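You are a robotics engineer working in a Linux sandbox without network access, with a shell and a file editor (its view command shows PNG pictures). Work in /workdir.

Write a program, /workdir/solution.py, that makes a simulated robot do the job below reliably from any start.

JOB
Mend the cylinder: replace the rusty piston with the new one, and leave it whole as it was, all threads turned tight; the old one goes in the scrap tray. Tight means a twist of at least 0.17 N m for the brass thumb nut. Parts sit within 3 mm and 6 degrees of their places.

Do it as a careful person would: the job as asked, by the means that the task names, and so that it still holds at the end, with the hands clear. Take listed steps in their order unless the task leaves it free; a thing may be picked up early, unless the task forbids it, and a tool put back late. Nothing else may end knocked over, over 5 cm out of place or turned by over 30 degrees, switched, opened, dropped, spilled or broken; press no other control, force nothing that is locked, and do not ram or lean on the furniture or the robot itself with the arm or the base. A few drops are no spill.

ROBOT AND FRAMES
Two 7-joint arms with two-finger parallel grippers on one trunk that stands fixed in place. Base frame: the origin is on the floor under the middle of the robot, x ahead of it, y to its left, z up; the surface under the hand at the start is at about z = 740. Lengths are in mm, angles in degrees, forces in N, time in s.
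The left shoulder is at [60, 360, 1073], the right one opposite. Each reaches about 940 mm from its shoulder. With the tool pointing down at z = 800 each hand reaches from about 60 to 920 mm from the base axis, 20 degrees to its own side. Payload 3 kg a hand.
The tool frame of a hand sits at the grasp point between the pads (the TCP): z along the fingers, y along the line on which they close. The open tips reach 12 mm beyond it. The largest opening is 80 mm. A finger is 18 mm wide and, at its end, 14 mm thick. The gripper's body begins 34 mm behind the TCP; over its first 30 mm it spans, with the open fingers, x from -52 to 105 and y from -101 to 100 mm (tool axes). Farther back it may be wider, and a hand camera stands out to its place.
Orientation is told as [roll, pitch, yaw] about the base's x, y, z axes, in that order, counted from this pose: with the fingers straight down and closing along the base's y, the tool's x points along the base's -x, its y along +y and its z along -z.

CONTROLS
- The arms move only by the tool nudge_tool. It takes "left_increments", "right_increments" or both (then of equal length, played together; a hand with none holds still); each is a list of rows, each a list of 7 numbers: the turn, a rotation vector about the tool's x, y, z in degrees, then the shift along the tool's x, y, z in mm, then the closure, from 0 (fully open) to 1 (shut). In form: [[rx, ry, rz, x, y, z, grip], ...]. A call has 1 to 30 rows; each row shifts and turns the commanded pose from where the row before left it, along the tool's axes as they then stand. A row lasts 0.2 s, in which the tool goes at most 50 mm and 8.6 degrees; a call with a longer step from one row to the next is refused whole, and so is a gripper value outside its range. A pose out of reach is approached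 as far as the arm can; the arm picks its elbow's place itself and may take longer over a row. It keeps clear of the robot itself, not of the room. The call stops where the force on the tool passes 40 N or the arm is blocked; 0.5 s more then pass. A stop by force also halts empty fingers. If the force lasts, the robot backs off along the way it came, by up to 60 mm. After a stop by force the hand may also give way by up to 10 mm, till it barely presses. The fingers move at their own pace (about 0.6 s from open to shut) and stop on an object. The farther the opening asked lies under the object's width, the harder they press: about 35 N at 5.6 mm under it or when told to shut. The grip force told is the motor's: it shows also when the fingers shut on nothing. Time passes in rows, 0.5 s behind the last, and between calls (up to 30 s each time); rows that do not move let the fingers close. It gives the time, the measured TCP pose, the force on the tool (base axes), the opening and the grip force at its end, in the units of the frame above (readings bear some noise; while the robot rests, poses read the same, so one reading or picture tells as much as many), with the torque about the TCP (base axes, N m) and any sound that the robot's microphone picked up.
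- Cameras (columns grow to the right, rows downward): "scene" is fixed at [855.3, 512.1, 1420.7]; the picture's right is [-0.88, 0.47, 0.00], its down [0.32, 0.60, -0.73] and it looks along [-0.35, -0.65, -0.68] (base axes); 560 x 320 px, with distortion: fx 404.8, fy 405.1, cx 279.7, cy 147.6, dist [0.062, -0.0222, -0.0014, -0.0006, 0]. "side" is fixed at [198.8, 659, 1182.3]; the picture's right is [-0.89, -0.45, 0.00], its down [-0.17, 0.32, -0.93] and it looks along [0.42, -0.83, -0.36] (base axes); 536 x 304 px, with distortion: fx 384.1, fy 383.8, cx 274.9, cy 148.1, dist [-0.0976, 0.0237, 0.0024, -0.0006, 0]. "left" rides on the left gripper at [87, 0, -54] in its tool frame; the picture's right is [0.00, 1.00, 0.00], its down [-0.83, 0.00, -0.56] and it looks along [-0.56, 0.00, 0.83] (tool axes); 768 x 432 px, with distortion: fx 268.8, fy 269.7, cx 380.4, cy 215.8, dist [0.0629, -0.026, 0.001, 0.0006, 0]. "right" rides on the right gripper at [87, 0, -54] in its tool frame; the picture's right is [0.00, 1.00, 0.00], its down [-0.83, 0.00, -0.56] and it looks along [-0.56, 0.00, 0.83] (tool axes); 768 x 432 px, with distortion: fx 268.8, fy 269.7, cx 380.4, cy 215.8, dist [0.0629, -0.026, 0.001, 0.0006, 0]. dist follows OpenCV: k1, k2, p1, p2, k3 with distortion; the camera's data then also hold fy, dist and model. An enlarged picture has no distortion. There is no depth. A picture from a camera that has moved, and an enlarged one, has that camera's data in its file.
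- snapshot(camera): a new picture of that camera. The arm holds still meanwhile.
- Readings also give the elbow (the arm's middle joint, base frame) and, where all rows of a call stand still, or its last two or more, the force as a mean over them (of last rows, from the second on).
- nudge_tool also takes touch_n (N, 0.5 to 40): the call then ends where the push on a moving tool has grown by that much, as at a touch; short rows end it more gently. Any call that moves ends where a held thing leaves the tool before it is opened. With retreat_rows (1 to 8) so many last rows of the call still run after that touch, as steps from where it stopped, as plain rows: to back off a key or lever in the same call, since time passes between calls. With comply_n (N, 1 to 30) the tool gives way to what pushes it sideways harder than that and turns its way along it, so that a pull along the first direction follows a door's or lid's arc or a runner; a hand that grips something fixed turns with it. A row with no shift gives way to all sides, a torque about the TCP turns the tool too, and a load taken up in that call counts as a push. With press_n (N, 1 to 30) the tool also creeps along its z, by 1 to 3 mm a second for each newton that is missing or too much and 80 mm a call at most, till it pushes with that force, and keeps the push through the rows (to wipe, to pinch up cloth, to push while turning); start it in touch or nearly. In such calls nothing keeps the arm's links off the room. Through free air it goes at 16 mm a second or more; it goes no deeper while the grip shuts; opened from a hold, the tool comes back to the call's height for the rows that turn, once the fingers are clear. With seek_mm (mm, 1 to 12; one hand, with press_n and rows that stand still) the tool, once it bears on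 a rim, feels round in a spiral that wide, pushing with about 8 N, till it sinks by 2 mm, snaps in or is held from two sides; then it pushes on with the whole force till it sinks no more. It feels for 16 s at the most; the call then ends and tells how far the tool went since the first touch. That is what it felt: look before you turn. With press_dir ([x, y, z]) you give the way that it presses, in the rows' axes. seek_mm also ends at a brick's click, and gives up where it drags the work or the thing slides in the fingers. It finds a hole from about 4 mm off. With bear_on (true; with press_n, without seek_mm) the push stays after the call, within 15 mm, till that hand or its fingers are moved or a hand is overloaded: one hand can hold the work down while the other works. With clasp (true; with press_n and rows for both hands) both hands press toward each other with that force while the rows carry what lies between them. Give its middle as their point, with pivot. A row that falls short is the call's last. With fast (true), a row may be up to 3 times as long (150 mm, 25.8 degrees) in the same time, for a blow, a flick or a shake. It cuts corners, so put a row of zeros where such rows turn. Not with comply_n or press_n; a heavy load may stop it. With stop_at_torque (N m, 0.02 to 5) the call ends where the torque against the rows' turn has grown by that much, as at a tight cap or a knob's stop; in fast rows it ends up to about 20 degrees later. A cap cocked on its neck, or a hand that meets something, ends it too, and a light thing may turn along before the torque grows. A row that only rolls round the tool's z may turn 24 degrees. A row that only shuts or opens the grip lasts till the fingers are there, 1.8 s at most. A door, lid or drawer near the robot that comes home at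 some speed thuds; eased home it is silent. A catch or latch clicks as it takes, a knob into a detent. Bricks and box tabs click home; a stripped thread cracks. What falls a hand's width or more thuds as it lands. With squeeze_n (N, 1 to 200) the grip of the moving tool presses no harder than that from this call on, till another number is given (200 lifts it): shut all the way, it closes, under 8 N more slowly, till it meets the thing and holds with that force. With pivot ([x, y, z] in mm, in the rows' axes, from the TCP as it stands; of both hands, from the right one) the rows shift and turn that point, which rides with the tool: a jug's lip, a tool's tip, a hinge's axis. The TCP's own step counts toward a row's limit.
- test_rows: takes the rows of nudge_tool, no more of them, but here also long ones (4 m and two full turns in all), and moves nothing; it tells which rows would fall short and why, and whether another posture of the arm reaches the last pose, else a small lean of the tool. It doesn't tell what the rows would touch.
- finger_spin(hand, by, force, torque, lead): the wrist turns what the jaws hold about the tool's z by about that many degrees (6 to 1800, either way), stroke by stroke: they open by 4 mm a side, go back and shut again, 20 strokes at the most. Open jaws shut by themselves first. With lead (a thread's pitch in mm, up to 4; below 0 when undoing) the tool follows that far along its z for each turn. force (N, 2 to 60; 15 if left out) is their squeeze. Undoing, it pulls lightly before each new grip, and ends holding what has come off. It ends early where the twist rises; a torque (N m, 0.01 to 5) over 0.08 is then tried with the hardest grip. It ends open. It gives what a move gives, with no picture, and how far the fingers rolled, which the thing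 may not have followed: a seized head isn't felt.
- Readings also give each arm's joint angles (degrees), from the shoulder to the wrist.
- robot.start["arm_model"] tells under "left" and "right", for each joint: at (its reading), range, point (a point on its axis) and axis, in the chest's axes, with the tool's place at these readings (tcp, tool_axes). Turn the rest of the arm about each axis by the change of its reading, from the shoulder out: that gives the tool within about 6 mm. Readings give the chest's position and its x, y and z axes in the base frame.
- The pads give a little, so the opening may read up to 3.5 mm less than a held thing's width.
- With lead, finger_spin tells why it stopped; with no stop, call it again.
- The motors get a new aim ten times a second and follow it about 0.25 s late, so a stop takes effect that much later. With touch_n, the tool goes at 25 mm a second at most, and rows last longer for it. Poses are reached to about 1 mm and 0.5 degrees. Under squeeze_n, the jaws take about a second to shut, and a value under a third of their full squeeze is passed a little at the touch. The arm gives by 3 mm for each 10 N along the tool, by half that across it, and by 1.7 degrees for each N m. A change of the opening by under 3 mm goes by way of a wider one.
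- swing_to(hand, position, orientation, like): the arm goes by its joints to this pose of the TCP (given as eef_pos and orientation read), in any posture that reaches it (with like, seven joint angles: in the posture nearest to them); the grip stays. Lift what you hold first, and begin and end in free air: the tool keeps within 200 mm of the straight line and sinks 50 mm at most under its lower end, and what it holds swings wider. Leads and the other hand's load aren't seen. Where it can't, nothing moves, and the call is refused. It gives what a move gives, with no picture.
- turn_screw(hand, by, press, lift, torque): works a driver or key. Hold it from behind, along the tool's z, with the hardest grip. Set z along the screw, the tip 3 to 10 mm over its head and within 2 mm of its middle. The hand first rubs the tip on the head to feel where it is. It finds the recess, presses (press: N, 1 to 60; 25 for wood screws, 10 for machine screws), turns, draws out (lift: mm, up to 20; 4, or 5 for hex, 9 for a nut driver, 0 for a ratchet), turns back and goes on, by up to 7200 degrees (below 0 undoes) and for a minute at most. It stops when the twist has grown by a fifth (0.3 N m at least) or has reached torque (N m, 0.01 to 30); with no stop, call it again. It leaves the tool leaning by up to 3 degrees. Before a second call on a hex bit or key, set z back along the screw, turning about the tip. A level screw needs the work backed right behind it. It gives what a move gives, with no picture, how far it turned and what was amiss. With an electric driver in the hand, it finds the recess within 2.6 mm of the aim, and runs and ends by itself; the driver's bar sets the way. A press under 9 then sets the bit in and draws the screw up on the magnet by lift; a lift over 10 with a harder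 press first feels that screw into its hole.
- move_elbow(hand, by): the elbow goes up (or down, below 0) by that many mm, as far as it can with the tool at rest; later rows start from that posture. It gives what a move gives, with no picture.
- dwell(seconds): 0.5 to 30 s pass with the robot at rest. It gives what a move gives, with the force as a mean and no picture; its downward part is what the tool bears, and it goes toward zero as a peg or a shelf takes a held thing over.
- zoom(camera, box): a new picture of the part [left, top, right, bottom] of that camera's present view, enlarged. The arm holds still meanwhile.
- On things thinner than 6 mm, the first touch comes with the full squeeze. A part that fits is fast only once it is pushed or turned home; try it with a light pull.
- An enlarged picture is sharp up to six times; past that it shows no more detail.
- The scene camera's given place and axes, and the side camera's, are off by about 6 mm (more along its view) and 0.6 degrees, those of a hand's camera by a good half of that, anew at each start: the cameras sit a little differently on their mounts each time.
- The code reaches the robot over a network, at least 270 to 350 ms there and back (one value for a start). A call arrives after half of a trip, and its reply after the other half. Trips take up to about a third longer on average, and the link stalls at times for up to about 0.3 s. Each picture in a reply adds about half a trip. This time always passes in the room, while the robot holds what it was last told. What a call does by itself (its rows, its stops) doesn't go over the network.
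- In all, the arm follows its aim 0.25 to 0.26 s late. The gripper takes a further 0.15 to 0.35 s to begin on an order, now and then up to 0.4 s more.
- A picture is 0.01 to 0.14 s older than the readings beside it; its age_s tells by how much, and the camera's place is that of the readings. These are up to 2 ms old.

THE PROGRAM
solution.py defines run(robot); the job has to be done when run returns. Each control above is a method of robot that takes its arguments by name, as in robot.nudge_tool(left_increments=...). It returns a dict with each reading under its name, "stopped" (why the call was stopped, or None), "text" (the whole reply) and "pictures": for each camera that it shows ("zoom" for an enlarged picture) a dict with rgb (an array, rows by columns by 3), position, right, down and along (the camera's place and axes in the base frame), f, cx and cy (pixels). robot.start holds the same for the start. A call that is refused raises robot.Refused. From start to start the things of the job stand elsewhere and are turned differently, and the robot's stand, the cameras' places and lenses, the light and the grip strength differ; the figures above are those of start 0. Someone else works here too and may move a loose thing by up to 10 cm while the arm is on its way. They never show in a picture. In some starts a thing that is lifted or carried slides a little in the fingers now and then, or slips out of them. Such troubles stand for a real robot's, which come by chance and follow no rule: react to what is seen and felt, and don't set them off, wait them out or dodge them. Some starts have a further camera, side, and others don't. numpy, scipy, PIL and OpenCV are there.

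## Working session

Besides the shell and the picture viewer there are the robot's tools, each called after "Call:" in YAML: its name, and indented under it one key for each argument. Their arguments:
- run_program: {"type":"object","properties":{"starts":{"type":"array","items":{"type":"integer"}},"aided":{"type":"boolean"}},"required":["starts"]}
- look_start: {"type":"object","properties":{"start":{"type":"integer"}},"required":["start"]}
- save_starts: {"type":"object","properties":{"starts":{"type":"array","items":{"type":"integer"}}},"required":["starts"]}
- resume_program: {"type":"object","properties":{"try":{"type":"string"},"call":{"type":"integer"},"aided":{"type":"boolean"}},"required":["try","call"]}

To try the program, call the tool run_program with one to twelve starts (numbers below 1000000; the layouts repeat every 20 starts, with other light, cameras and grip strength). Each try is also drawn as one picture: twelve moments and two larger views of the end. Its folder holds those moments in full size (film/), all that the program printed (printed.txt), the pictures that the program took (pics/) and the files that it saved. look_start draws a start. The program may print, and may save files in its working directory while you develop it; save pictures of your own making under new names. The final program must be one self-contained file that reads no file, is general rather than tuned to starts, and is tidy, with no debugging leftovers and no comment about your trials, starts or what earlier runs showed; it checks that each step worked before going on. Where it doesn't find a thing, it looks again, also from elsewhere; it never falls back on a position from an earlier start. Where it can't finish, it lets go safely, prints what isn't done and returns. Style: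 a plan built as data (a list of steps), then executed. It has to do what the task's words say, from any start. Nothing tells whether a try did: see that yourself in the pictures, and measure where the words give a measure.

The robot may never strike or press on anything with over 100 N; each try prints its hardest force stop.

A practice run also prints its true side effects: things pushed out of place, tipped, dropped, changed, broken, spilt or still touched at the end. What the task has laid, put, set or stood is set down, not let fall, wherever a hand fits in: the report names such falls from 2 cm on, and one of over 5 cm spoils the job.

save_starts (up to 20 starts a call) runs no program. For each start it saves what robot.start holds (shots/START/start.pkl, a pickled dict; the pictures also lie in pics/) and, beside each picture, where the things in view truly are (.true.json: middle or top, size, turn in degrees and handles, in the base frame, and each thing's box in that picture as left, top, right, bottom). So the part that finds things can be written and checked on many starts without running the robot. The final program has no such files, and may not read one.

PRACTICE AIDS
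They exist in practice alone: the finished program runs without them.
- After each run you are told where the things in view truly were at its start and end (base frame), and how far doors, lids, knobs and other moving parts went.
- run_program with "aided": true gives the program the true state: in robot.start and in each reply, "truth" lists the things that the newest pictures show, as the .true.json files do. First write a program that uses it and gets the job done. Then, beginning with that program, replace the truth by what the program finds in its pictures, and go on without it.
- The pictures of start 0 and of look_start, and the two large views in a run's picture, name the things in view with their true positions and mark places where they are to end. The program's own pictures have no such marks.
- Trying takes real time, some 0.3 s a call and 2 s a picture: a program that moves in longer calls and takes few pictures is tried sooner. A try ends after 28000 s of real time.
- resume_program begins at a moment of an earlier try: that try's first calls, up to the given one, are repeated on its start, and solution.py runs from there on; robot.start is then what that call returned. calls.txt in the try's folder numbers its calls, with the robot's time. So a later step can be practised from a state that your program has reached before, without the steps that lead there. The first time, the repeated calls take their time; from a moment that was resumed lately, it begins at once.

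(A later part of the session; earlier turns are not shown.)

```bash
cd /workdir && sed -n 300,600p src/p5.py; cat build.py; cat dev/harness.py; cat dev/stress.py
```

```text
        self.check_grip()
        tool = goal @ inverse(load.grip)
        touched = arm.creep(raised(tool, 10), 4.0, 4.0) or arm.creep(raised(tool, -18), 3.0, 1.5)
        early = arm.pose[2, 3] - tool[2, 3]
        load.exact = load.exact and touched and place == "mat" and early < 6
        if not touched or early > thing.kind.play + 7:
            raise Setback(f"the {thing.name} did not touch down where it should")
        self.let_go()
        if load.exact:
            thing.pose = upright((*thing.pose[:2, 3], MAT_LEVEL), yaw_of(thing.pose))
        thing.sure = load.exact
        arm.rise(arm.pose[2, 3] + HOVER)

    def insert(self):
        """Lower the load into its place on the cylinder; a nut comes to rest on the start of its thread."""
        def height():
            return (arm.pose @ load.grip)[2, 3] - MAT_LEVEL - seat[2, 3]

        arm, load, thing, bench = self.arm, self.load, self.load.thing, self.bench
        seat = inverse(bench.cylinder) @ self.carry("cylinder", MAT_LEVEL + ROD_TOP + 18)
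        self.locate_cylinder()
        self.check_grip()
        proud = THREAD_LENGTH if thing.kind is NUT else 0.0
        arm.approach(raised(bench.cylinder @ seat @ inverse(load.grip), thing.entry + 4))
        arm.creep(raised(arm.pose, proud - 4 - height()), 5.0, 1.5)
        try:
            for remedy in (self.check_grip, arm.feel_for_hole, self.check_grip, arm.feel_for_hole):
                if height() > proud + 2.5:
                    remedy()
            if height() > proud + 2.5:
                raise Setback(f"the {thing.name} does not go into its place")
        except Setback:
            arm.creep(raised(arm.pose, thing.entry + 10 - height()), 15.0)
            raise
        thing.fitted, thing.proud, arm.load = True, proud, None

    # ---- turning a nut

    def over_nut(self, nut, yaw):
        x, y, z = apply(self.bench.pose_of(nut), NUT.hull.max(0) * (0, 0, 1))
        return tool_pose((x, y, max(z, OVER_BUSH)), yaw)

    def wind_up(self, nut, way, sink=0.0):
        """Open the jaws, roll back for a new stroke and centre on the nut."""
        arm = self.arm
        arm.play([arm.row(shift=(0, 0, sink))] + arm.jaw_rows(NUT.holds[0].opening)
                 + arm.roll_rows(-way * arm.roll_room(-way)))
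        arm.approach(self.over_nut(nut, tool_yaw(arm.pose)))

    def turn(self, nut, angle, pace, squeeze, then=(), **options):
        """Grip a nut and turn it clockwise by an angle; gives how far the hand went and whether it was stopped."""
        arm, before = self.arm, self.arm.yaw()
        gripping = arm.jaw_rows(0) if arm.closure < 1 else []
        stopped = arm.play(gripping + arm.roll_rows(angle, pace) + [arm.row(shift=(0, 0, z)) for z in then],
                           squeeze_n=squeeze, **options)
        self.check_width(nut, NUT.holds[0])
        angle = before - arm.yaw()
        nut.proud = min(THREAD_LENGTH, nut.proud - THREAD_PITCH * angle / 360)
        return angle, bool(stopped)

    def unscrew(self, nut):
        """Turn a nut back, stroke by stroke, until a light pull shows that it is free."""
        arm, pull = self.arm, 0.0
        for _ in range(MOST_STROKES):
            self.wind_up(nut, -1, pull)
            angle = arm.roll_room(-1)
            pull = 3.0 if nut.proud + THREAD_PITCH * angle / 360 > THREAD_LENGTH else 0.0
            self.turn(nut, -angle, 24.0, TURNING_SQUEEZE, then=(-pull, 0, 0, 0) if pull else ())
            if pull and arm.force[2] > -2:
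                arm.play([arm.row(shift=(0, 0, -1.5))] + [arm.row()] * 3, squeeze_n=FULL_SQUEEZE)
                if arm.force[2] > -2:
                    return
        raise Setback(f"the {nut.name} does not come off")

    def screw_down(self, nut, angle, pace, squeeze):
        """Turn a nut down, stroke by stroke, by an angle or until it is snug; gives how far it went."""
        arm, done, snug = self.arm, 0.0, False
        while not snug and done < angle - 8:
            if arm.roll_room(1) < 30:
                self.wind_up(nut, 1)
            stroke, snug = self.turn(nut, min(angle - done, arm.roll_room(1)), pace, squeeze, stop_at_torque=SNUG_TWIST)
            done += stroke
        return done

    def reach_for_nut(self, nut):
        """Bring the open jaws round a nut on its stud, with room to turn it either way."""
        self.use_nearest(self.bench.pose_of(nut)[:3, 3])
        self.reach_for(nut, NUT.holds[0], self.over_nut(nut, self.arm.middle_yaw(self.over_nut(nut, 0)) + 60))

    def leave_nut(self, nut):
        """Let go of a nut and look down on it; gives how far over its seat it is."""
        arm, pose = self.arm, self.bench.pose_of(nut)
        arm.set_jaws(NUT.holds[0].opening)
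        arm.rise(arm.pose[2, 3] + HOVER)
        view = arm.look(apply(pose, NUT.hull), 14.0)
        patch = self.bench.patch_of(view, nut, pose, 10.0)
        if patch is None:
            raise Setback(f"the {nut.name} does not show on its stud")
        return nut.proud + fit_outline(NUT, [(view, patch)], pose, (0.2, 0.2, 10, 0, 0, 0))[0][2, 3] - pose[2, 3]

    # ---- the steps

    def calibrate(self):
        """Find how the hand cameras really sit, and the cylinder's exact place, from views of the two nuts."""
        bench, seen, miss = self.bench, [], np.inf
        if bench.cylinder is None:
            self.survey()
        for arm in sorted(self.arms, key=lambda arm: arm is not self.arm):
            self.use(arm)
            for turn, height, aside in CALIBRATION_VIEWS:
                self.travel(self.viewpoint(apply(bench.cylinder, (0, 0, NUT_SEAT + 10)), turn, height, aside))
                view = arm.look(np.concatenate([apply(bench.pose_of(nut), NUT.hull) for nut in bench.nuts]), 20.0)
                patches = [(view.patch_of(NUT, bench.pose_of(nut), 18.0), nut) for nut in bench.nuts]
                seen += [(arm.name, view, patch, nut) for patch, nut in patches if patch]
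                if len(seen) >= 2:
                    corrections, bench.cylinder, miss = fit_cameras(seen, bench.cylinder)
                    for each in self.arms:
                        each.correction = corrections.get(each.name, np.eye(4))
        if len(seen) < 12 or miss > 0.35:
            for arm in self.arms:
                arm.correction = np.eye(4)
            bench.cylinder = None
            raise Setback("the views of the nuts do not agree")

    def find_spare(self, name):
        self.overview()
        self.find(self.bench.things[name])

    def set_aside(self, name):
        thing = self.bench.things[name]
        if not (self.load or thing.fitted or thing.sure):
            self.find(thing)
        if self.load or not self.bench.stands_on_mat(thing):
            self.take(thing, "mat")
            self.set_down("mat")
            self.locate(thing) if thing.sure else self.find(thing)
        if thing.fitted or thing.pose[2, 3] > MAT_LEVEL + 30:
            raise Setback(f"the {name} is not on the mat")

    def scrap(self, name):
        bench, thing = self.bench, self.bench.things[name]
        if not (self.load or thing.fitted or thing.sure):
            self.find(thing)
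        if self.load or not bench.in_tray(bench.pose_of(thing)[:3, 3]) or self.planner(thing).pick("tray", self.arm):
            self.take(thing, "tray")
            self.set_down("tray")
            self.find(thing)
        if thing.fitted or not bench.in_tray(thing.pose[:3, 3]):
            raise Setback(f"the {name} is not in the tray")

    def fit(self, name):
        thing = self.bench.things[name]
        self.take(thing, "cylinder")
        opening = self.load.hold.opening
        self.insert()
        self.arm.set_jaws(opening)
        self.arm.rise(self.free_height(self.arm.pose))

    def screw_on(self, name):
        """Run a nut down to just short of the cover, which one nut alone would tilt."""
        nut = self.bench.things[name]
        self.take(nut, "cylinder")
        self.insert()
        self.screw_down(nut, 360 * THREAD_LENGTH / THREAD_PITCH - SHORT_OF_SEAT, 24.0, TURNING_SQUEEZE)
        proud = self.leave_nut(nut)
        if proud > 2.0:
            nut.proud = proud
            raise Setback(f"the {name} stopped short of the cover")

    def seat_cover(self):
        """Draw the cover down flat: one nut is eased back until the other meets it after a short turn."""
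        first, second = self.bench.nuts
        for _ in range(4):
            self.reach_for_nut(first)
            self.screw_down(first, 720.0, 4.0, FULL_SQUEEZE)
            self.turn(first, -25.0, 8.0, FULL_SQUEEZE)
            self.leave_nut(first)
            self.reach_for_nut(second)
            angle = self.screw_down(second, 720.0, 4.0, FULL_SQUEEZE)
            self.leave_nut(second)
            if angle < 130:
                return
        raise Setback("the cover does not come down flat")

    def tighten(self, name):
        """Turn a nut on in small steps until it bears the full twist."""
        nut, twists = self.bench.things[name], [0.0]
        self.reach_for_nut(nut)
        while np.mean(twists[-2:]) < TIGHT_TWIST and len(twists) < 45:
            self.turn(nut, 2.0, 2.0, FULL_SQUEEZE)
            twists.append(self.arm.twist)
        if abs(self.leave_nut(nut)) > 2.5 or np.mean(twists[-2:]) < TIGHT_TWIST:
            raise Setback(f"the {name} is not tight yet")

    def stand_clear(self):
        self.use(None)

    def recover(self):
        """After a setback: open fingers that hold nothing loose, and get up out of the way."""
        arm = self.arm
        if arm is None or self.bench.cylinder is None:
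            return
        if not arm.load and arm.closure > 0.99:
            arm.set_jaws(min(80.0, arm.opening + 9))
        for each in self.arms:
            if each.stuck:
                each.unknot()
        arm.rise(self.free_height(arm.pose))
        self.use(arm)

    def put_load_away(self):
        """Stand the load on the mat, or failing that lower it on to whatever is under it."""
        try:
            if self.load:
                self.set_down("mat")
        finally:
            if self.load:
                self.arm.creep(raised(self.arm.pose, TABLE_LEVEL - self.arm.pose[2, 3]), 4.0, 3.0)
                self.let_go()

    def give_up(self):
        """Put down whatever is held and take the hands away."""
        for action in (self.recover, self.put_load_away, self.stand_clear):
            try:
                action()
            except Exception as trouble:
                print(f"While stopping: {trouble}")


@dataclass(frozen=True)
class Step:
    words: str
    skill: callable
    subjects: tuple = ()


PLAN = [
    Step("find the cylinder and the tray", Job.survey),
    Step("calibrate the hand cameras", Job.calibrate),
    Step("find the new piston", Job.find_spare, ("new piston",)),
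    Step("take off the first nut", Job.set_aside, ("first nut",)),
    Step("take off the second nut", Job.set_aside, ("second nut",)),
    Step("take off the cover", Job.set_aside, ("cover",)),
    Step("put the rusty piston in the tray", Job.scrap, ("rusty piston",)),
    Step("fit the new piston", Job.fit, ("new piston",)),
    Step("fit the cover", Job.fit, ("cover",)),
    Step("screw on the first nut", Job.screw_on, ("first nut",)),
    Step("screw on the second nut", Job.screw_on, ("second nut",)),
    Step("draw the cover down flat", Job.seat_cover),
    Step("tighten the first nut", Job.tighten, ("first nut",)),
    Step("tighten the second nut", Job.tighten, ("second nut",)),
    Step("take the hands away", Job.stand_clear),
]
ATTEMPTS = 8


def carry_out(job, step):
    """Try a step until it works; gives whether it did."""
    job.tried.clear()
    for attempt in range(ATTEMPTS):
        try:
            if attempt:
                job.recover()
            step.skill(job, *step.subjects)
            return True
        except Exception as setback:
            print(f"Setback while trying to {step.words}: {setback}.")
    return False


def run(robot):
    job = Job(robot)
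    for index, step in enumerate(PLAN):
        if not carry_out(job, step):
            job.give_up()
            print("Not done: " + "; ".join(later.words for later in PLAN[index:]) + ".")
            return
    print("The cylinder is mended.")
"""python3 build.py [final] [from=RUN:STEP] [until=N] [extra=dev/x.py] [skip=1,2]"""
import sys,glob,pickle,base64,zlib
a=dict((x.split('=')+[1])[:2] for x in sys.argv[1:])
s=''.join(open(f).read() for f in sorted(glob.glob('src/p*.py')))
if 'final' not in a:
    s+=open('dev/harness.py').read()
    if 'from' in a:
        r,i=a['from'].split(':'); f=glob.glob(f'runs/{r}*/state_{i}.pkl')[0]; raw=open(f,'rb').read()
        s+=f'_OPT["state"]={base64.b64encode(zlib.compress(raw))!r}\n'; print(f,'call',pickle.loads(raw)[1])
    if 'until' in a: s+=f'_OPT["until"]={a["until"]}\n'
    if 'skip' in a: s+=f'_OPT["skip"]=[{a["skip"]}]\n'
    if 'extra' in a: s+=open(a['extra']).read()
compile(s,'solution.py','exec'); open('solution.py','w').write(s); print(len(s.splitlines()),'lines')


# ================================================================ development harness (not part of the final program)
import pickle as _pk, base64 as _b64, zlib as _zl, traceback as _tb, builtins as _bi, time as _time
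np.set_printoptions(precision=2, suppress=True, linewidth=200)
_OPT = {}
_LOG = []


def _log(*a):
    _LOG.append(" ".join(map(str, a)))


def print(*a):
    import sys
    if sys.exc_info()[0] not in (None, Setback):
        _bi.print("BUG", _tb.format_exc()[-700:])
        _log(_tb.format_exc())
    _log(*a)
    _bi.print(*a)


def _p(pose):
    if pose is None:
        return "None"
    if pose[2, 2] < -0.3:
        return f"{pose[:3, 3]} tyaw {tool_yaw(pose):.1f} lean {lean_of(pose):.1f}"
    return f"{pose[:3, 3]} yaw {yaw_of(pose):.2f} tilt {tilt_of(pose):.1f}"


class _Spy:
    def __init__(self, robot, count):
        self._r, self.count, self.start, self.Refused = robot, count, robot.start, robot.Refused
        self.truth, self.pics, self.last_truth, self.keys = {}, [], [], set()

    def __getattr__(self, name):
        def call(**k):
            self.count += 1
            d = getattr(self._r, name)(**k)
            hand = next((h for h in ("left", "right") if f"{h}_increments" in k), None)
            if hand:
                o = {a: b for a, b in k.items() if "incr" not in a}
                g = lambda key: d.get(f"{hand}_{key}")
                _log(f"  #{self.count} t{d['time']} {hand[0]} n{len(k[hand + '_increments'])} {o or ''} p{g('eef_pos')} o{g('orientation')} "
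                     f"F{g('mean force') or g('ft_force')} Tz{g('wrist_torque')[2]} op{g('opening')} J{[round(v) for v in g('joint angles')]} E{[round(v) for v in g('elbow')]}"
                     + (f" STOP {d['stopped'].replace('the force on the tool changed by as much as was asked', 'TOUCH').split('; the commanded')[0][:260]}" if d["stopped"] else ""))
                if "seek_mm" in k or _OPT.get("text") or any(w in d["text"] for w in ("crack", "thud", "click", "sound", "heard")):
                    _log("     TEXT", " | ".join(l for l in d["text"].split("\n") if not l.startswith(("left_", "right_", "chest")))[:600])
                if "crack" in d["text"]:
                    print("CRACK at", self.count)
            else:
                _log(f"  #{self.count} {name} {k}")
                for pic in d.get("pictures", {}).values():
                    self.pics.append((self.count, k.get("camera"), {**pic, "truth": d.get("truth")}))
            if not hand:
                self.last_truth = d.get("truth") or []
            for t in d.get("truth") or []:
                if "centre" in t:
                    key = (t["name"], tuple(t["centre"]), t["tilt"], t["yaw"])
                    if not hand and key not in self.truth:
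                        self.truth[key] = 1
                        _log("     TRUTH", *key)
            return d
        return call


def _dump(job):
    b = job.bench
    return dict(arm=job.arm and job.arm.name,
                arms={a.name: {**{k: v for k, v in a.__dict__.items() if k not in ("robot", "lens", "load")},
                               "lens": a.lens.__dict__} for a in job.arms},
                things={n: {k: v for k, v in t.__dict__.items() if k in ("fitted", "proud", "pose", "sure")} for n, t in b.things.items()},
                bench={k: v for k, v in b.__dict__.items() if k not in ("things", "nuts", "tray", "cover")})


def _load(state, robot):
    job = Job.__new__(Job)
    job.bench, job.arms, job.tried = Bench(), [], []
    job.bench.__dict__.update(state["bench"])
    for n, t in state["things"].items():
        job.bench.things[n].__dict__.update(t)
    for n, d in state["arms"].items():
        a = Arm.__new__(Arm)
        job.arms.append(a)
        a.__dict__.update(d)
        a.lens = Lens.__new__(Lens)
        a.lens.__dict__.update(d["lens"])
        a.robot, a.load = robot, None
    job.arm = next((a for a in job.arms if a.name == state["arm"]), None)
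    return job


def _trace(owner, name, show):
    inner = owner[name] if isinstance(owner, dict) else getattr(owner, name)

    def outer(*a, **k):
        t = _time.process_time()
        r = inner(*a, **k)
        t = _time.process_time() - t
        text = show(r, *a)
        if text is not None:
            _log(f"     {name}:", text, f"({t:.1f}s)" if t > 1 else "")
        return r
    owner.__setitem__(name, outer) if isinstance(owner, dict) else setattr(owner, name, outer)


def _ld(load):
    return f"hold {load.hold.centre} short {load.hold.short} exact {load.exact} grip turn {turn_of(load.grip @ FINGERS_DOWN)}"


_trace(globals(), "fit_cameras", lambda r, seen, c: f"n{len(seen)} " + " ".join(f"{k} {v[:3, 3]} {turn_of(v)}" for k, v in r[0].items()) + f" cyl {_p(r[1])} miss {r[2]:.2f}")
_trace(globals(), "fit_plate", lambda r, v, pl, g, *a: f"{pl[0]} {_p(r)}" + ("" if r is None else f" d {r[:2, 3] - g[:2, 3]} {yaw_of(r) - yaw_of(g):.2f}"))
_trace(globals(), "fit_outline", lambda r, kind, seen, g, sp, *a: None if sp[3] > 30 or sp[5] > 30 else f"{kind.colour} n{len(seen)} {_p(r[0])} miss {r[1]:.2f} d {r[0][:3, 3] - g[:3, 3]}")
_trace(globals(), "measure", lambda r, kind, seen, *a: f"{kind.colour} n{len(seen)} {_p(r)}" + ("" if r is None else f" axis {r[:3, 2]}"))
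_trace(Bench, "candidates", lambda r, b, t, v: f"{t.name} " + " ".join(str(p.round()) for p in r))
_trace(Bench, "settle", lambda r, b, t, p: f"{t.name} fitted {t.fitted} proud {t.proud:.1f} {_p(t.pose)}")
_trace(Bench, "take_in", lambda r, b, v: "; ".join(f"{t.name} {t.pose[:3, 3].round()}{'' if t.sure else '?'}" for t in r))
_trace(Job, "see_grip", lambda r, job: f"{r[:3, 3]} vs grip {job.load.grip[:3, 3]} turn {turn_of(inverse(job.load.grip) @ r)}")
_trace(Planner, "pick", lambda r, pl, place, a: f"{pl.thing.name} -> {place}: " + (f"{r[0].name} {_p(r[2])} {_ld(r[1])}" if r else "None"))
_trace(Job, "carry", lambda r, job, *a: _p(r))
_trace(Job, "turn", lambda r, job, nut, *a: f"{r[0]:.1f} {'STOPPED' * r[1]} proud {nut.proud:.2f} twist {job.arm.twist:.2f}")
_trace(Job, "leave_nut", lambda r, job, nut: f"{nut.name} seen {r:.2f} reckoned {nut.proud:.2f}")


def run(robot):
    first, count = 0, 0
    if "state" in _OPT:
        first, count, state = _pk.loads(_zl.decompress(_b64.b64decode(_OPT["state"])))
    spy = _OPT["spy"] = _Spy(robot, count)
    job = _load(state, spy) if "state" in _OPT else Job(spy)
    try:
        if "before" in _OPT:
            _OPT["before"](job)
        for index, step in list(enumerate(PLAN))[first:_OPT.get("until")]:
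            if index in _OPT.get("skip", ()):
                continue
            _log(f"STEP {index} at call {spy.count}: {step.words}")
            _pk.dump((index, spy.count, _dump(job)), open(f"state_{index}.pkl", "wb"))
            if not carry_out(job, step):
                job.give_up()
                print("Not done from", step.words)
                return
        _pk.dump((index + 1, spy.count, _dump(job)), open(f"state_{index + 1}.pkl", "wb"))
        if "after" in _OPT:
            _OPT["after"](job)
        print("FINISHED at call", spy.count)
    except Exception:
        print(_tb.format_exc())
    finally:
        _pk.dump(spy.pics, open("pics.pkl", "wb"))
        open("log.txt", "w").write("\n".join(_LOG) + "\n")


# lets go of loads at random moments of a carry, to practise the recovery
_rng = np.random.default_rng(_OPT.get("seed", 0))
_NAMES = {"first nut": "brass thumb nut", "second nut": "brass thumb nut", "cover": "cylinder cover",
          "rusty piston": "rusty piston", "new piston": "new piston"}
_drops = {}
_plain_glide = Arm.glide


def _truth_of(job, thing, near):
    ts = [t for t in _OPT["spy"].last_truth if t["name"] == _NAMES[thing.name] and "centre" in t]
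    others = [apply(p, o.kind.middle) for o, p in job.bench.others(thing) if o.kind is thing.kind]
    ts = [t for t in ts if all(np.linalg.norm(t["centre"] - p) > 8 for p in others)]
    return min(ts, key=lambda t: np.linalg.norm(t["centre"] - near)) if ts else None


def _glide(arm, targets, step=35.0):
    load = arm.load
    key = load and (_OPT["job"].step, load.thing.name)
    if load and _OPT.get("armed") and _drops.get(key, 0) < _OPT.get("most", 1) and _rng.random() < _OPT.get("p", 0.8):
        _drops[key] = _drops.get(key, 0) + 1
        rows = arm.rows_through(targets, step)
        cyl = _OPT["job"].bench.cylinder[:2, 3]
        pose, w = arm.pose, []
        for r in rows:
            pose = pose @ frame(r[3:6], r[:3])
            w.append(1.0 + _OPT.get("near", 1.0) * (np.linalg.norm(pose[:2, 3] - cyl) < 100) * (np.linalg.norm(r[3:5]) > 3))
        k = _rng.choice(len(rows), p=np.array(w) / sum(w))
        k = max(0, k - 1)
        rows = rows[max(0, k + 4 - 30):k + 4] if not arm.play(rows[:max(0, k + 4 - 30)]) else []
        k = min(k, 26)
        for r in rows[k:]:
            r[6] = 1 - (load.hold.width + 7) / 80
        arm.load = None
        arm.play(rows)
        arm.set_jaws(0)
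        arm.load = load
        load.thing.pose = arm.pose @ load.grip
        print(f"DROP {load.thing.name} at {apply(inverse(_OPT['job'].bench.cylinder), load.thing.pose[:3, 3]).round()}")
        arm.lose_load()
    _plain_glide(arm, targets, step)


Arm.glide = _glide
_plain_find, _plain_carry, _plain_out, _plain_print = Job.find, Job.carry, carry_out, print


def print(*a):
    if "slipped out" in str(a[0]) and _LOG[-1].startswith("DROP"):
        return _log(*a)
    _plain_print(*a)


def _carry(job, *a):
    _OPT["armed"] = True
    try:
        return _plain_carry(job, *a)
    finally:
        _OPT["armed"] = False


def _find(job, thing):
    near = thing.pose[:3, 3].copy() if thing.pose is not None else np.array([600., 0, 760])
    try:
        _plain_find(job, thing)
    except Setback:
        job.overview()
        t = _truth_of(job, thing, near)
        print("NOT FOUND", thing.name, t and (t["centre"], t["tilt"], t["yaw"]))
        raise
    t = _truth_of(job, thing, thing.pose[:3, 3])
    middle = apply(thing.pose, (0, 0, {NUT: 7.5, COVER: 13}.get(thing.kind, 47)))
    if t and (job.step, thing.name) in _drops or t and abs(t["tilt"] - tilt_of(thing.pose)) > 4:
        off = np.linalg.norm(middle - t["centre"])
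        (print if t["tilt"] > 3 or off > 3 or t["centre"][2] > 803 else _log)(
            f"FOUND #{_OPT['spy'].count} {thing.name} at {apply(inverse(job.bench.cylinder), t['centre']).round()} tilt {t['tilt']}/{tilt_of(thing.pose):.0f} off {off:.1f}")


def carry_out(job, step):
    _OPT["job"], job.step = job, step.words
    return _plain_out(job, step)


Job.find, Job.carry = _find, _carry


def _before(job):
    global _rng
    _rng = np.random.default_rng(int(abs(job.arms[0].pose[:3, 3]).sum() * 1000) + _OPT.get("seed", 0))


_OPT["before"] = _before
```

```bash
cd /workdir && ls runs | tail -15; ls runs/017_start103; grep -n "#48[0-9] \|#49[0-9] \|STEP" runs/017_start103/log.txt | cut -c1-330 | tail -40
```

```text
016_start79
016_start81
016_start88
017_start100
017_start101
017_start102
017_start103
017_start104
017_start105
017_start106
017_start107
017_start109
017_start113
017_start115
017_start119
calls.txt
film
film.png
log.txt
pics
pics.pkl
printed.txt
solution.py
state_0.pkl
state_1.pkl
state_10.pkl
state_11.pkl
state_12.pkl
state_13.pkl
state_14.pkl
state_15.pkl
state_2.pkl
state_3.pkl
state_4.pkl
state_5.pkl
state_6.pkl
state_7.pkl
state_8.pkl
state_9.pkl
1:STEP 0 at call 0: find the cylinder and the tray
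14:STEP 1 at call 3: calibrate the hand cameras
48:STEP 2 at call 24: find the new piston
68:STEP 3 at call 36: take off the first nut
139:STEP 4 at call 78: take off the second nut
217:STEP 5 at call 125: take off the cover
250:STEP 6 at call 143: put the rusty piston in the tray
350:STEP 7 at call 205: fit the new piston
477:STEP 8 at call 285: fit the cover
568:STEP 9 at call 340: screw on the first nut
712:STEP 10 at call 429: screw on the second nut
799:  #480 t1121.9 l n14 {'squeeze_n': 25.0, 'stop_at_torque': 0.15} p[486.0, 109.2, 868.1] o[-0.2, -0.1, 139.7] F[0.7, 1.1, 0.7] Tz-0.07 op24.1 J[-48, 53, 79, 133, -67, 59, -146] E[293, 502, 1248]
801:  #481 t1126.0 l n15  p[485.5, 109.1, 868.5] o[0.1, 0.0, 68.9] F[1.0, 0.5, -0.1] Tz-0.02 op33.3 J[-15, 16, 43, 138, -21, 32, 114] E[215, 339, 1359]
802:  #482 t1127.0 l n1 {'touch_n': 6.0} p[486.6, 108.2, 867.4] o[0.1, 0.0, 68.3] F[0.2, -0.3, 0.2] Tz0.0 op33.3 J[-15, 16, 43, 138, -21, 32, 114] E[214, 341, 1358]
803:  #483 t1130.9 l n13 {'squeeze_n': 25.0, 'stop_at_torque': 0.15} p[486.0, 109.2, 867.0] o[-0.4, -0.1, 140.4] F[-2.8, 1.4, 0.1] Tz-0.02 op23.8 J[-48, 53, 78, 133, -68, 59, -145] E[294, 503, 1251]
805:  #484 t1135.0 l n14  p[486.0, 108.3, 867.2] o[0.1, -0.2, 68.4] F[-1.4, -0.3, -0.5] Tz0.02 op32.8 J[-15, 16, 43, 138, -22, 32, 114] E[218, 340, 1357]
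806:  #485 t1139.3 l n14 {'squeeze_n': 25.0, 'stop_at_torque': 0.15} p[486.7, 108.6, 866.6] o[-0.2, 0.0, 139.3] F[1.1, -0.1, 0.0] Tz-0.07 op24.2 J[-48, 54, 78, 133, -68, 59, -146] E[296, 504, 1249]
808:  #486 t1143.7 l n15  p[485.6, 108.2, 867.5] o[0.2, -0.1, 68.7] F[-0.4, 0.1, -0.2] Tz-0.02 op33.2 J[-14, 16, 43, 138, -21, 32, 114] E[214, 340, 1360]
809:  #487 t1148.0 l n14 {'squeeze_n': 25.0, 'stop_at_torque': 0.15} p[486.1, 108.8, 867.7] o[-0.4, 0.1, 139.6] F[-1.0, 0.7, 2.9] Tz0.04 op24.1 J[-48, 54, 79, 133, -68, 59, -146] E[295, 506, 1245]
811:  #488 t1152.1 l n15  p[486.8, 108.5, 868.1] o[0.1, -0.3, 68.6] F[-0.3, 0.0, -0.2] Tz-0.01 op32.7 J[-15, 16, 44, 138, -22, 33, 115] E[219, 344, 1358]
812:  #489 t1153.6 l n14 {'squeeze_n': 25.0, 'stop_at_torque': 0.15} p[486.1, 109.3, 868.1] o[0.2, -0.4, 68.2] F[-0.3, 0.5, -0.9] Tz0.01 op24.2 J[-15, 16, 44, 138, -22, 33, 114] E[216, 344, 1356] STOP stopped in row 1 (left hand): the force on the tool passed its limit at 40 N (the readings are from after the stop)
814:  #490 t1155.4 l n1  p[486.1, 109.3, 868.0] o[0.2, -0.4, 68.2] F[0.09, 0.02, 0.06] Tz-0.02 op33.1 J[-15, 16, 44, 138, -22, 33, 114] E[216, 344, 1356]
815:  #491 t1156.8 l n3  p[485.3, 110.6, 923.0] o[0.2, -0.4, 68.2] F[-0.6, -0.1, -0.5] Tz-0.02 op33.1 J[-20, 6, 50, 138, -8, 39, 105] E[163, 330, 1378]
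816:  #492 zoom {'camera': 'left', 'box': [324, 177, 423, 277]}
822:STEP 11 at call 492: draw the cover down flat
823:  #493 t1160.7 l n12  p[488.5, 19.9, 921.9] o[0.2, 0.4, -23.5] F[-0.8, -0.1, 1.1] Tz0.03 op33.1 J[-20, 24, 60, 126, -29, 46, 35] E[240, 351, 1347]
824:  #494 zoom {'camera': 'left', 'box': [229, 0, 656, 333]}
826:  #495 t1164.1 l n9 {'touch_n': 6.0} p[488.4, 20.4, 881.4] o[0.1, -0.2, -23.7] F[0.0, 0.7, 1.2] Tz0.02 op33.1 J[-15, 28, 54, 126, -34, 42, 38] E[259, 347, 1329]
827:  #496 t1165.6 l n3 {'touch_n': 6.0} p[487.1, 20.4, 867.8] o[-0.4, 0.0, -23.3] F[0.8, 0.3, 0.3] Tz-0.02 op33.1 J[-14, 29, 52, 126, -36, 40, 40] E[267, 345, 1327]
828:  #497 t1173.0 l n30 {'squeeze_n': 200.0, 'stop_at_torque': 0.15} p[487.2, 20.9, 867.6] o[0.0, -0.3, -138.9] F[0.6, 3.6, 2.5] Tz0.03 op23.8 J[-28, 45, 68, 124, -56, 52, -64] E[315, 409, 1275]
829:  #498 t1177.7 l n22 {'squeeze_n': 200.0, 'stop_at_torque': 0.15} p[486.3, 21.2, 867.7] o[0.0, -0.1, 163.2] F[-0.1, 1.4, 0.5] Tz-0.09 op23.6 J[-31, 52, 73, 123, -63, 58, -118] E[327, 431, 1248] STOP stopped in row 15 (left hand): the torque grew by the amount asked
831:  #499 t1179.3 l n4 {'squeeze_n': 200.0} p[486.3, 20.8, 867.8] o[0.1, -0.2, -171.4] F[-1.4, -3.1, -0.1] Tz-0.02 op23.6 J[-30, 48, 70, 124, -59, 55, -95] E[320, 416, 1262]
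886:STEP 12 at call 531: tighten the first nut
903:STEP 13 at call 540: tighten the second nut
991:STEP 14 at call 585: take the hands away
```

```bash
cd /workdir && cat t17.py t22.py pv2.py ed.py t20.py; cat t10.py
```

```text
import pickle,glob,sys,numpy as np,cv2
from pv import pics
from PIL import Image
exec(''.join(open(f).read() for f in sorted(glob.glob('src/p*.py'))))
np.set_printoptions(precision=2,suppress=True,linewidth=200)
import re
def arms(run):
    return pickle.load(open(glob.glob(f'runs/{run}*/state_3.pkl')[0],'rb'))[2]['arms']
_c={}
def views(run,c,n=3):
    if run not in _c: _c[run]=pics(run),arms(run)
    P,A=_c[run]; out=[]
    for k in [k for k in sorted(P) if k<=c][-n:]:
        cam,p=P[k]
        w=[j for j in sorted(P) if j<k and P[j][0]==cam and P[j][1]['rgb'].shape[1]==768 and 'dist' in P[j][1] and np.any(P[j][1]['dist'])]
        g=white_balance(P[w[-1]][1],A[cam]['gains'])
        v=View(p,g,A[cam]['correction']); v.rgb=p['rgb']; v.truth=p.get('truth'); out.append(v)
    return out
CASES=[('015_start71',79),('014_start46',473),('014_start52',305),('014_start43',77),('014_start55',431),('015_start71',115),('014_start55',523),('014_start46',558)]
if __name__=='__main__':
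    rows=[]
    for run,c in CASES:
        row=[]
        for v in views(run,c):
            h,w=v.rgb.shape[:2]; s=slice(h//2-110,h//2+130),slice(w//2-110,w//2+130)
            y=np.clip(v.yellow*400,0,255).astype(np.uint8); m=v.mask('brass')*255
            row+= [v.rgb[s], np.dstack([m,y,y//2])[s]]
        rows.append(np.hstack(row))
    Image.fromarray(np.vstack(rows)).resize((1200,1600)).save('my/t.png')
    v=views('015_start71',115)[-1]; h,w=v.rgb.shape[:2]
    print(v.rgb[h//2+10,w//2-50:w//2+60:12],v.yellow[h//2+10,w//2-50:w//2+60:12],v.warm[h//2+10,w//2-50:w//2+60:12])
# planner on saved states
from t10 import *
from t10 import _p,_ld
import glob,sys,cProfile,pstats
def st(run,i):
    s=int(run.split('start')[1])%20
    job=mk(s); d=pickle.load(open(f'runs/{run}/state_{i}.pkl','rb'))[2]
    job.bench.__dict__.update({k:v for k,v in d['bench'].items() if k in job.bench.__dict__})
    for n,t in d['things'].items(): job.bench.things[n].__dict__.update(t)
    return job
if __name__=='__main__':
    for run in ('012_start35','012_start39','014_start55'):
        job=st(run,7); b=job.bench; p=b.things['new piston']
        print(run,_p(p.pose),'leaflet',_p(b.leaflet),'mat',_p(b.mat),b.mat_half)
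        show(job,p,'cylinder')
    job=mk(0); b=job.bench; p=b.things['new piston']
    p.pose=lying((560,-100,752+19.5),NEW_PISTON,90,98)
    cProfile.run("show(job,p,'cylinder')",'/tmp/prof'); pstats.Stats('/tmp/prof').sort_stats('cumtime').print_stats(14)
import sys
from pv import pics
from mont import mont
from PIL import Image,ImageDraw
def show(items,out='my/t.png',cols=6,W=300,ratio=1.0):
    ims=[]; cache={}
    for run,c in items:
        P=cache.setdefault(run,None) or pics(run); cache[run]=P
        im=Image.fromarray(P[c][1]['rgb']); s=min(W/im.width,W*ratio/im.height); im=im.resize((int(im.width*s),int(im.height*s)),Image.LANCZOS)
        b=Image.new('RGB',(W,int(W*ratio))); b.paste(im); ImageDraw.Draw(b).text((4,4),f'{run[-2:]}#{c}',fill=(255,255,0)); ims.append(b)
    mont(ims,out,cols,W)
def before(run,c,n=3):
    return [(run,k) for k in sorted(pics(run)) if k<=c][-n:]
if __name__=='__main__':
    it=[]
    for a in sys.argv[1:]:
        r,c=a.split(':'); it+=before(r,int(c))
    show(it)
def sub(f,a,b):
    s=open(f).read(); assert s.count(a)==1,(f,a[:80],s.count(a)); open(f,'w').write(s.replace(a,b))
# all 3-view examinations of nuts in aided runs: whole-silhouette fits and bore contrast
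from t17 import *
from dataclasses import replace
import time
WH=lathe((7.5,0.0),(11.8,3.5),(12.4,4.3),(12.4,14.2),(11.8,15.0))
WHOLE=replace(NUT,hull=WH,core=WH)
def cases():
    for f in sorted(glob.glob('runs/01[245]*/log.txt')):
        run=f.split('/')[1]; last=0; prev=''
        L=open(f).read().split('\n')
        for i,l in enumerate(L):
            m=re.match(r'\s+#(\d+) zoom',l)
            if m: last=int(m[1])
            if 'measure: brass' in l and 'None' not in l and 'nut' in L[i+1]:
                yield run,last,np.array(re.search(r'n\d \[(.*?)\]',l)[1].split(),float),float(re.search(r'tilt (\S+)',l)[1])
def bore(seen,pose):
    total=0
    for view,_ in seen:
        end=15.0*(apply(inverse(pose),view.pose[:3,3])[2]>0)
        b,f=(view.sample(view.light,apply(pose,lathe((r,end))),0.0).mean() for r in (2.2,5.2))
        total+=(f-b)/(f+b+1)
    return total/len(seen)
if __name__=='__main__':
  done=set()
  for run,c,p,t in cases():
    key=(run,tuple((p/4).round()))
    if key in done: continue
    done.add(key)
    vs=views(run,c); g=frame(p) if t<1 else frame(p-(0,0,9))
    seen=[(v,v.patch_of(NUT,g,20)) for v in vs]; seen=[s for s in seen if s[1]]
    if len(seen)<2: print(run,c,'few'); continue
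    mid=crossing(seen)
    tr=[x for x in (vs[-1].truth or []) if 'nut' in x['name'] and 'centre' in x and np.linalg.norm(x['centre']-mid)<12]
    up,m0=fit_outline(WHOLE,seen,lying(mid,WHOLE,0,0),(20,20,20,0,0,0))
    fits=sorted([fit_outline(WHOLE,seen,lying(mid,WHOLE,yaw,tilt),(20,20,20,60,60,0)) for yaw in range(0,360,60) for tilt in (30,80)],key=lambda f:f[1])
    p1,m1=fits[0]; fl=lambda p:p@frame((0,0,18.5),(0,180,0))
    m2=fit_outline(WHOLE,seen,fl(p1),(20,20,20,60,60,0))[1]
    print(run[-2:],c,len(seen),'true',[(x['tilt'],x['centre'][2]) for x in tr],f'| up miss {m0:.2f} z {up[2,3]:.1f} bore {bore(seen,up):.2f}/{bore(seen,fl(up)):.2f} | free miss {m1:.2f}/{m2:.2f} tilt {tilt_of(p1):.0f} bore {bore(seen,p1):.2f}/{bore(seen,fl(p1)):.2f}',[(apply(p1,(0,0,7.5))-x['centre']).round(1) for x in tr],flush=True)
    _=[t for t in list(__import__('t17')._c) if t!=run and __import__('t17')._c.pop(t)]
# offline planner test
import time,pickle,numpy as np
exec(open('solution.py').read())
class R: pass
def mk(s):
    r=R(); r.start=pickle.load(open(f'shots/{s}/start.pkl','rb')); job=Job(r)
    from truth import truth
    b=job.bench
    for t in truth(s):
        n=t['name']
        if n=='demonstration cylinder': b.cylinder=upright((*t['centre'][:2],MAT_LEVEL),t['yaw'])
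        if n=='scrap tray': b.tray.pose=upright((*t['centre'][:2],MAT_LEVEL),t['yaw'])
        if n=='new piston': b.things[n].pose=upright((*t['centre'][:2],MAT_LEVEL),0)
        if n=='cylinder service board':
            b.mat=upright((*t['centre'][:2],MAT_LEVEL),t['yaw']+90); b.mat_half=np.array([158,398.])
    b.mat_seen=(b.beyond_mat(GRID)<0).astype(np.uint8)
    return job
def show(job,thing,place):
    t=time.time(); pl=job.planner(thing); c=pl.pick(place,job.arms[0])
    print(thing.name,place,f'{time.time()-t:.1f}s', c and (c[0].name,_p(c[2]),_ld(c[1])))
    if c:
        for to in (place,'mat','other hand'):
            cost,r=pl.delivery(c[0],c[1],to)
            if r is not None:
                print('     ',to,round(cost,2),_p(r) if to!='other hand' else (_p(r[0]),r[0][:3,2],_p(r[1]),r[1][:3,2],_ld(r[2]))); break
if __name__=='__main__':
  for s in (0,1,15,19):
    job=mk(s); b=job.bench; T=b.things; print('==',s)
    p=T['new piston']
    if s in (15,19):
        c=np.array((751,163,778) if s==15 else (753,-40,778.)); ax=np.array([np.sin(np.radians(62)),0,np.cos(np.radians(62))])
        p.pose=lying(c-38.5*ax,NEW_PISTON,0,62)
    for n in ('first nut','second nut','cover','rusty piston'):
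        show(job,T[n],'tray' if 'rusty' in n else 'mat'); T[n].fitted=False
        T[n].pose=job.planner(T[n]).goals('tray' if 'rusty' in n else 'mat')[0]
    show(job,p,'cylinder')
    if s==0:
        for yaw in (0,90,200):
            p.pose=lying((560,-100,752+19.5),NEW_PISTON,yaw,98); show(job,p,'cylinder')
        p.pose=upright((600,180,752)); 
        r=T['rusty piston']; r.pose=lying((560,-100,752+14),RUSTY_PISTON,30,98); show(job,r,'tray'); r.pose=b.tray.pose
    p.fitted=True
    for n in ('cover','first nut','second nut'):
        if s==0:
            keep=T[n].pose
            T[n].pose=keep@frame((0,0,26 if n=='cover' else 15),(0,180,0)); show(job,T[n],'cylinder')
            if n=='first nut': T[n].pose=lying(keep[:3,3]+(0,0,12.4),NUT,20,90); show(job,T[n],'cylinder')
            T[n].pose=keep
        show(job,T[n],'cylinder'); T[n].fitted=True
```

```bash
cd /workdir && sed -n 817,1000p runs/017_start103/log.txt | grep -v TRUTH | cut -c1-170 | grep "turn:\|leave_nut\|STEP\|Setback" | tr '\n' ';' | sed 's/     turn://g; s/proud//g; s/twist//g' | cut -c1-3500; echo; cat runs/017_start103/printed.txt | cut -c1-200
```

```text
     leave_nut: second nut seen 1.59 reckoned 1.37 ;STEP 11 at call 492: draw the cover down flat; 173.5 STOPPED  -0.34  -0.09 ; -25.4   -0.27  -0.02 ;     leave_nut: first nut seen 0.10 reckoned -0.27 ; 204.4   0.80  0.04 ; 192.3 STOPPED  0.27  -0.01 ;     leave_nut: second nut seen 0.71 reckoned 0.27 ; 0.5 STOPPED  -0.27  -0.10 ; -25.2   -0.20  -0.07 ;     leave_nut: first nut seen 0.31 reckoned -0.20 ; 1.2 STOPPED  0.27  -0.07 ;     leave_nut: second nut seen -0.07 reckoned 0.27 ;STEP 12 at call 531: tighten the first nut; 1.0   -0.21  0.37 ; 2.1   -0.21  0.49 ;     leave_nut: first nut seen 0.37 reckoned -0.21 ;STEP 13 at call 540: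 tighten the second nut; 1.4   0.26  0.18 ; 2.0   0.26  0.24 ; 2.1   0.25  0.10 ; 1.9   0.25  0.13 ; 2.1   0.24  0.20 ; 1.9   0.24  0.15 ; 2.0   0.23  0.26 ; 1.9   0.22  0.22 ; 2.2   0.22  0.23 ; 1.8   0.21  0.17 ; 1.9   0.21  0.17 ; 2.0   0.20  0.23 ; 2.1   0.20  0.15 ; 2.1   0.19  0.23 ; 1.8   0.19  0.23 ; 2.3   0.18  0.28 ; 1.9   0.17  0.23 ; 1.9   0.17  0.24 ; 2.0   0.16  0.23 ; 2.2   0.16  0.29 ; 1.7   0.15  0.20 ; 2.3   0.15  0.24 ; 1.8   0.14  0.18 ; 2.3   0.13  0.16 ; 1.9   0.13  0.15 ; 2.0   0.12  -0.00 ; 2.1   0.12  0.04 ; 2.2   0.11  0.04 ; 1.7   0.11  0.13 ; 1.9   0.10  0.11 ; 2.0   0.10  0.24 ; 1.8   0.09  0.26 ; 2.1   0.09  0.27 ; 2.1   0.08  0.26 ; 1.7   0.08  0.23 ; 2.2   0.07  0.22 ; 2.0   0.06  0.31 ; 1.9   0.06  0.34 ;     leave_nut: second nut seen 0.31 reckoned 0.06 ;STEP 14 at call 585: take the hands away;

DROP first nut at [-85. -15. 115.]
DROP second nut at [169.  23.  68.]
DROP rusty piston at [-75. -16. 147.]
FOUND #165 rusty piston at [-27.  -9. 127.] tilt 8/15 off 4.4
Setback while trying to put the rusty piston in the tray: the rusty piston is not as it was last seen.
FOUND #180 rusty piston at [-27.  -9. 127.] tilt 8/7 off 2.1
DROP new piston at [ -0.   2. 144.]
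FOUND #229 new piston at [  -2. -139.   13.] tilt 103/104 off 1.3
DROP cover at [  1.   2. 146.]
FOUND #322 cover at [ 0. -0. 89.] tilt 0/0 off 0.7
DROP first nut at [-72.  -1. 124.]
DROP second nut at [ 45.   1. 145.]
FOUND #455 second nut at [ 44.  -1. 109.] tilt 0/0 off 1.2
FINISHED at call 586
```

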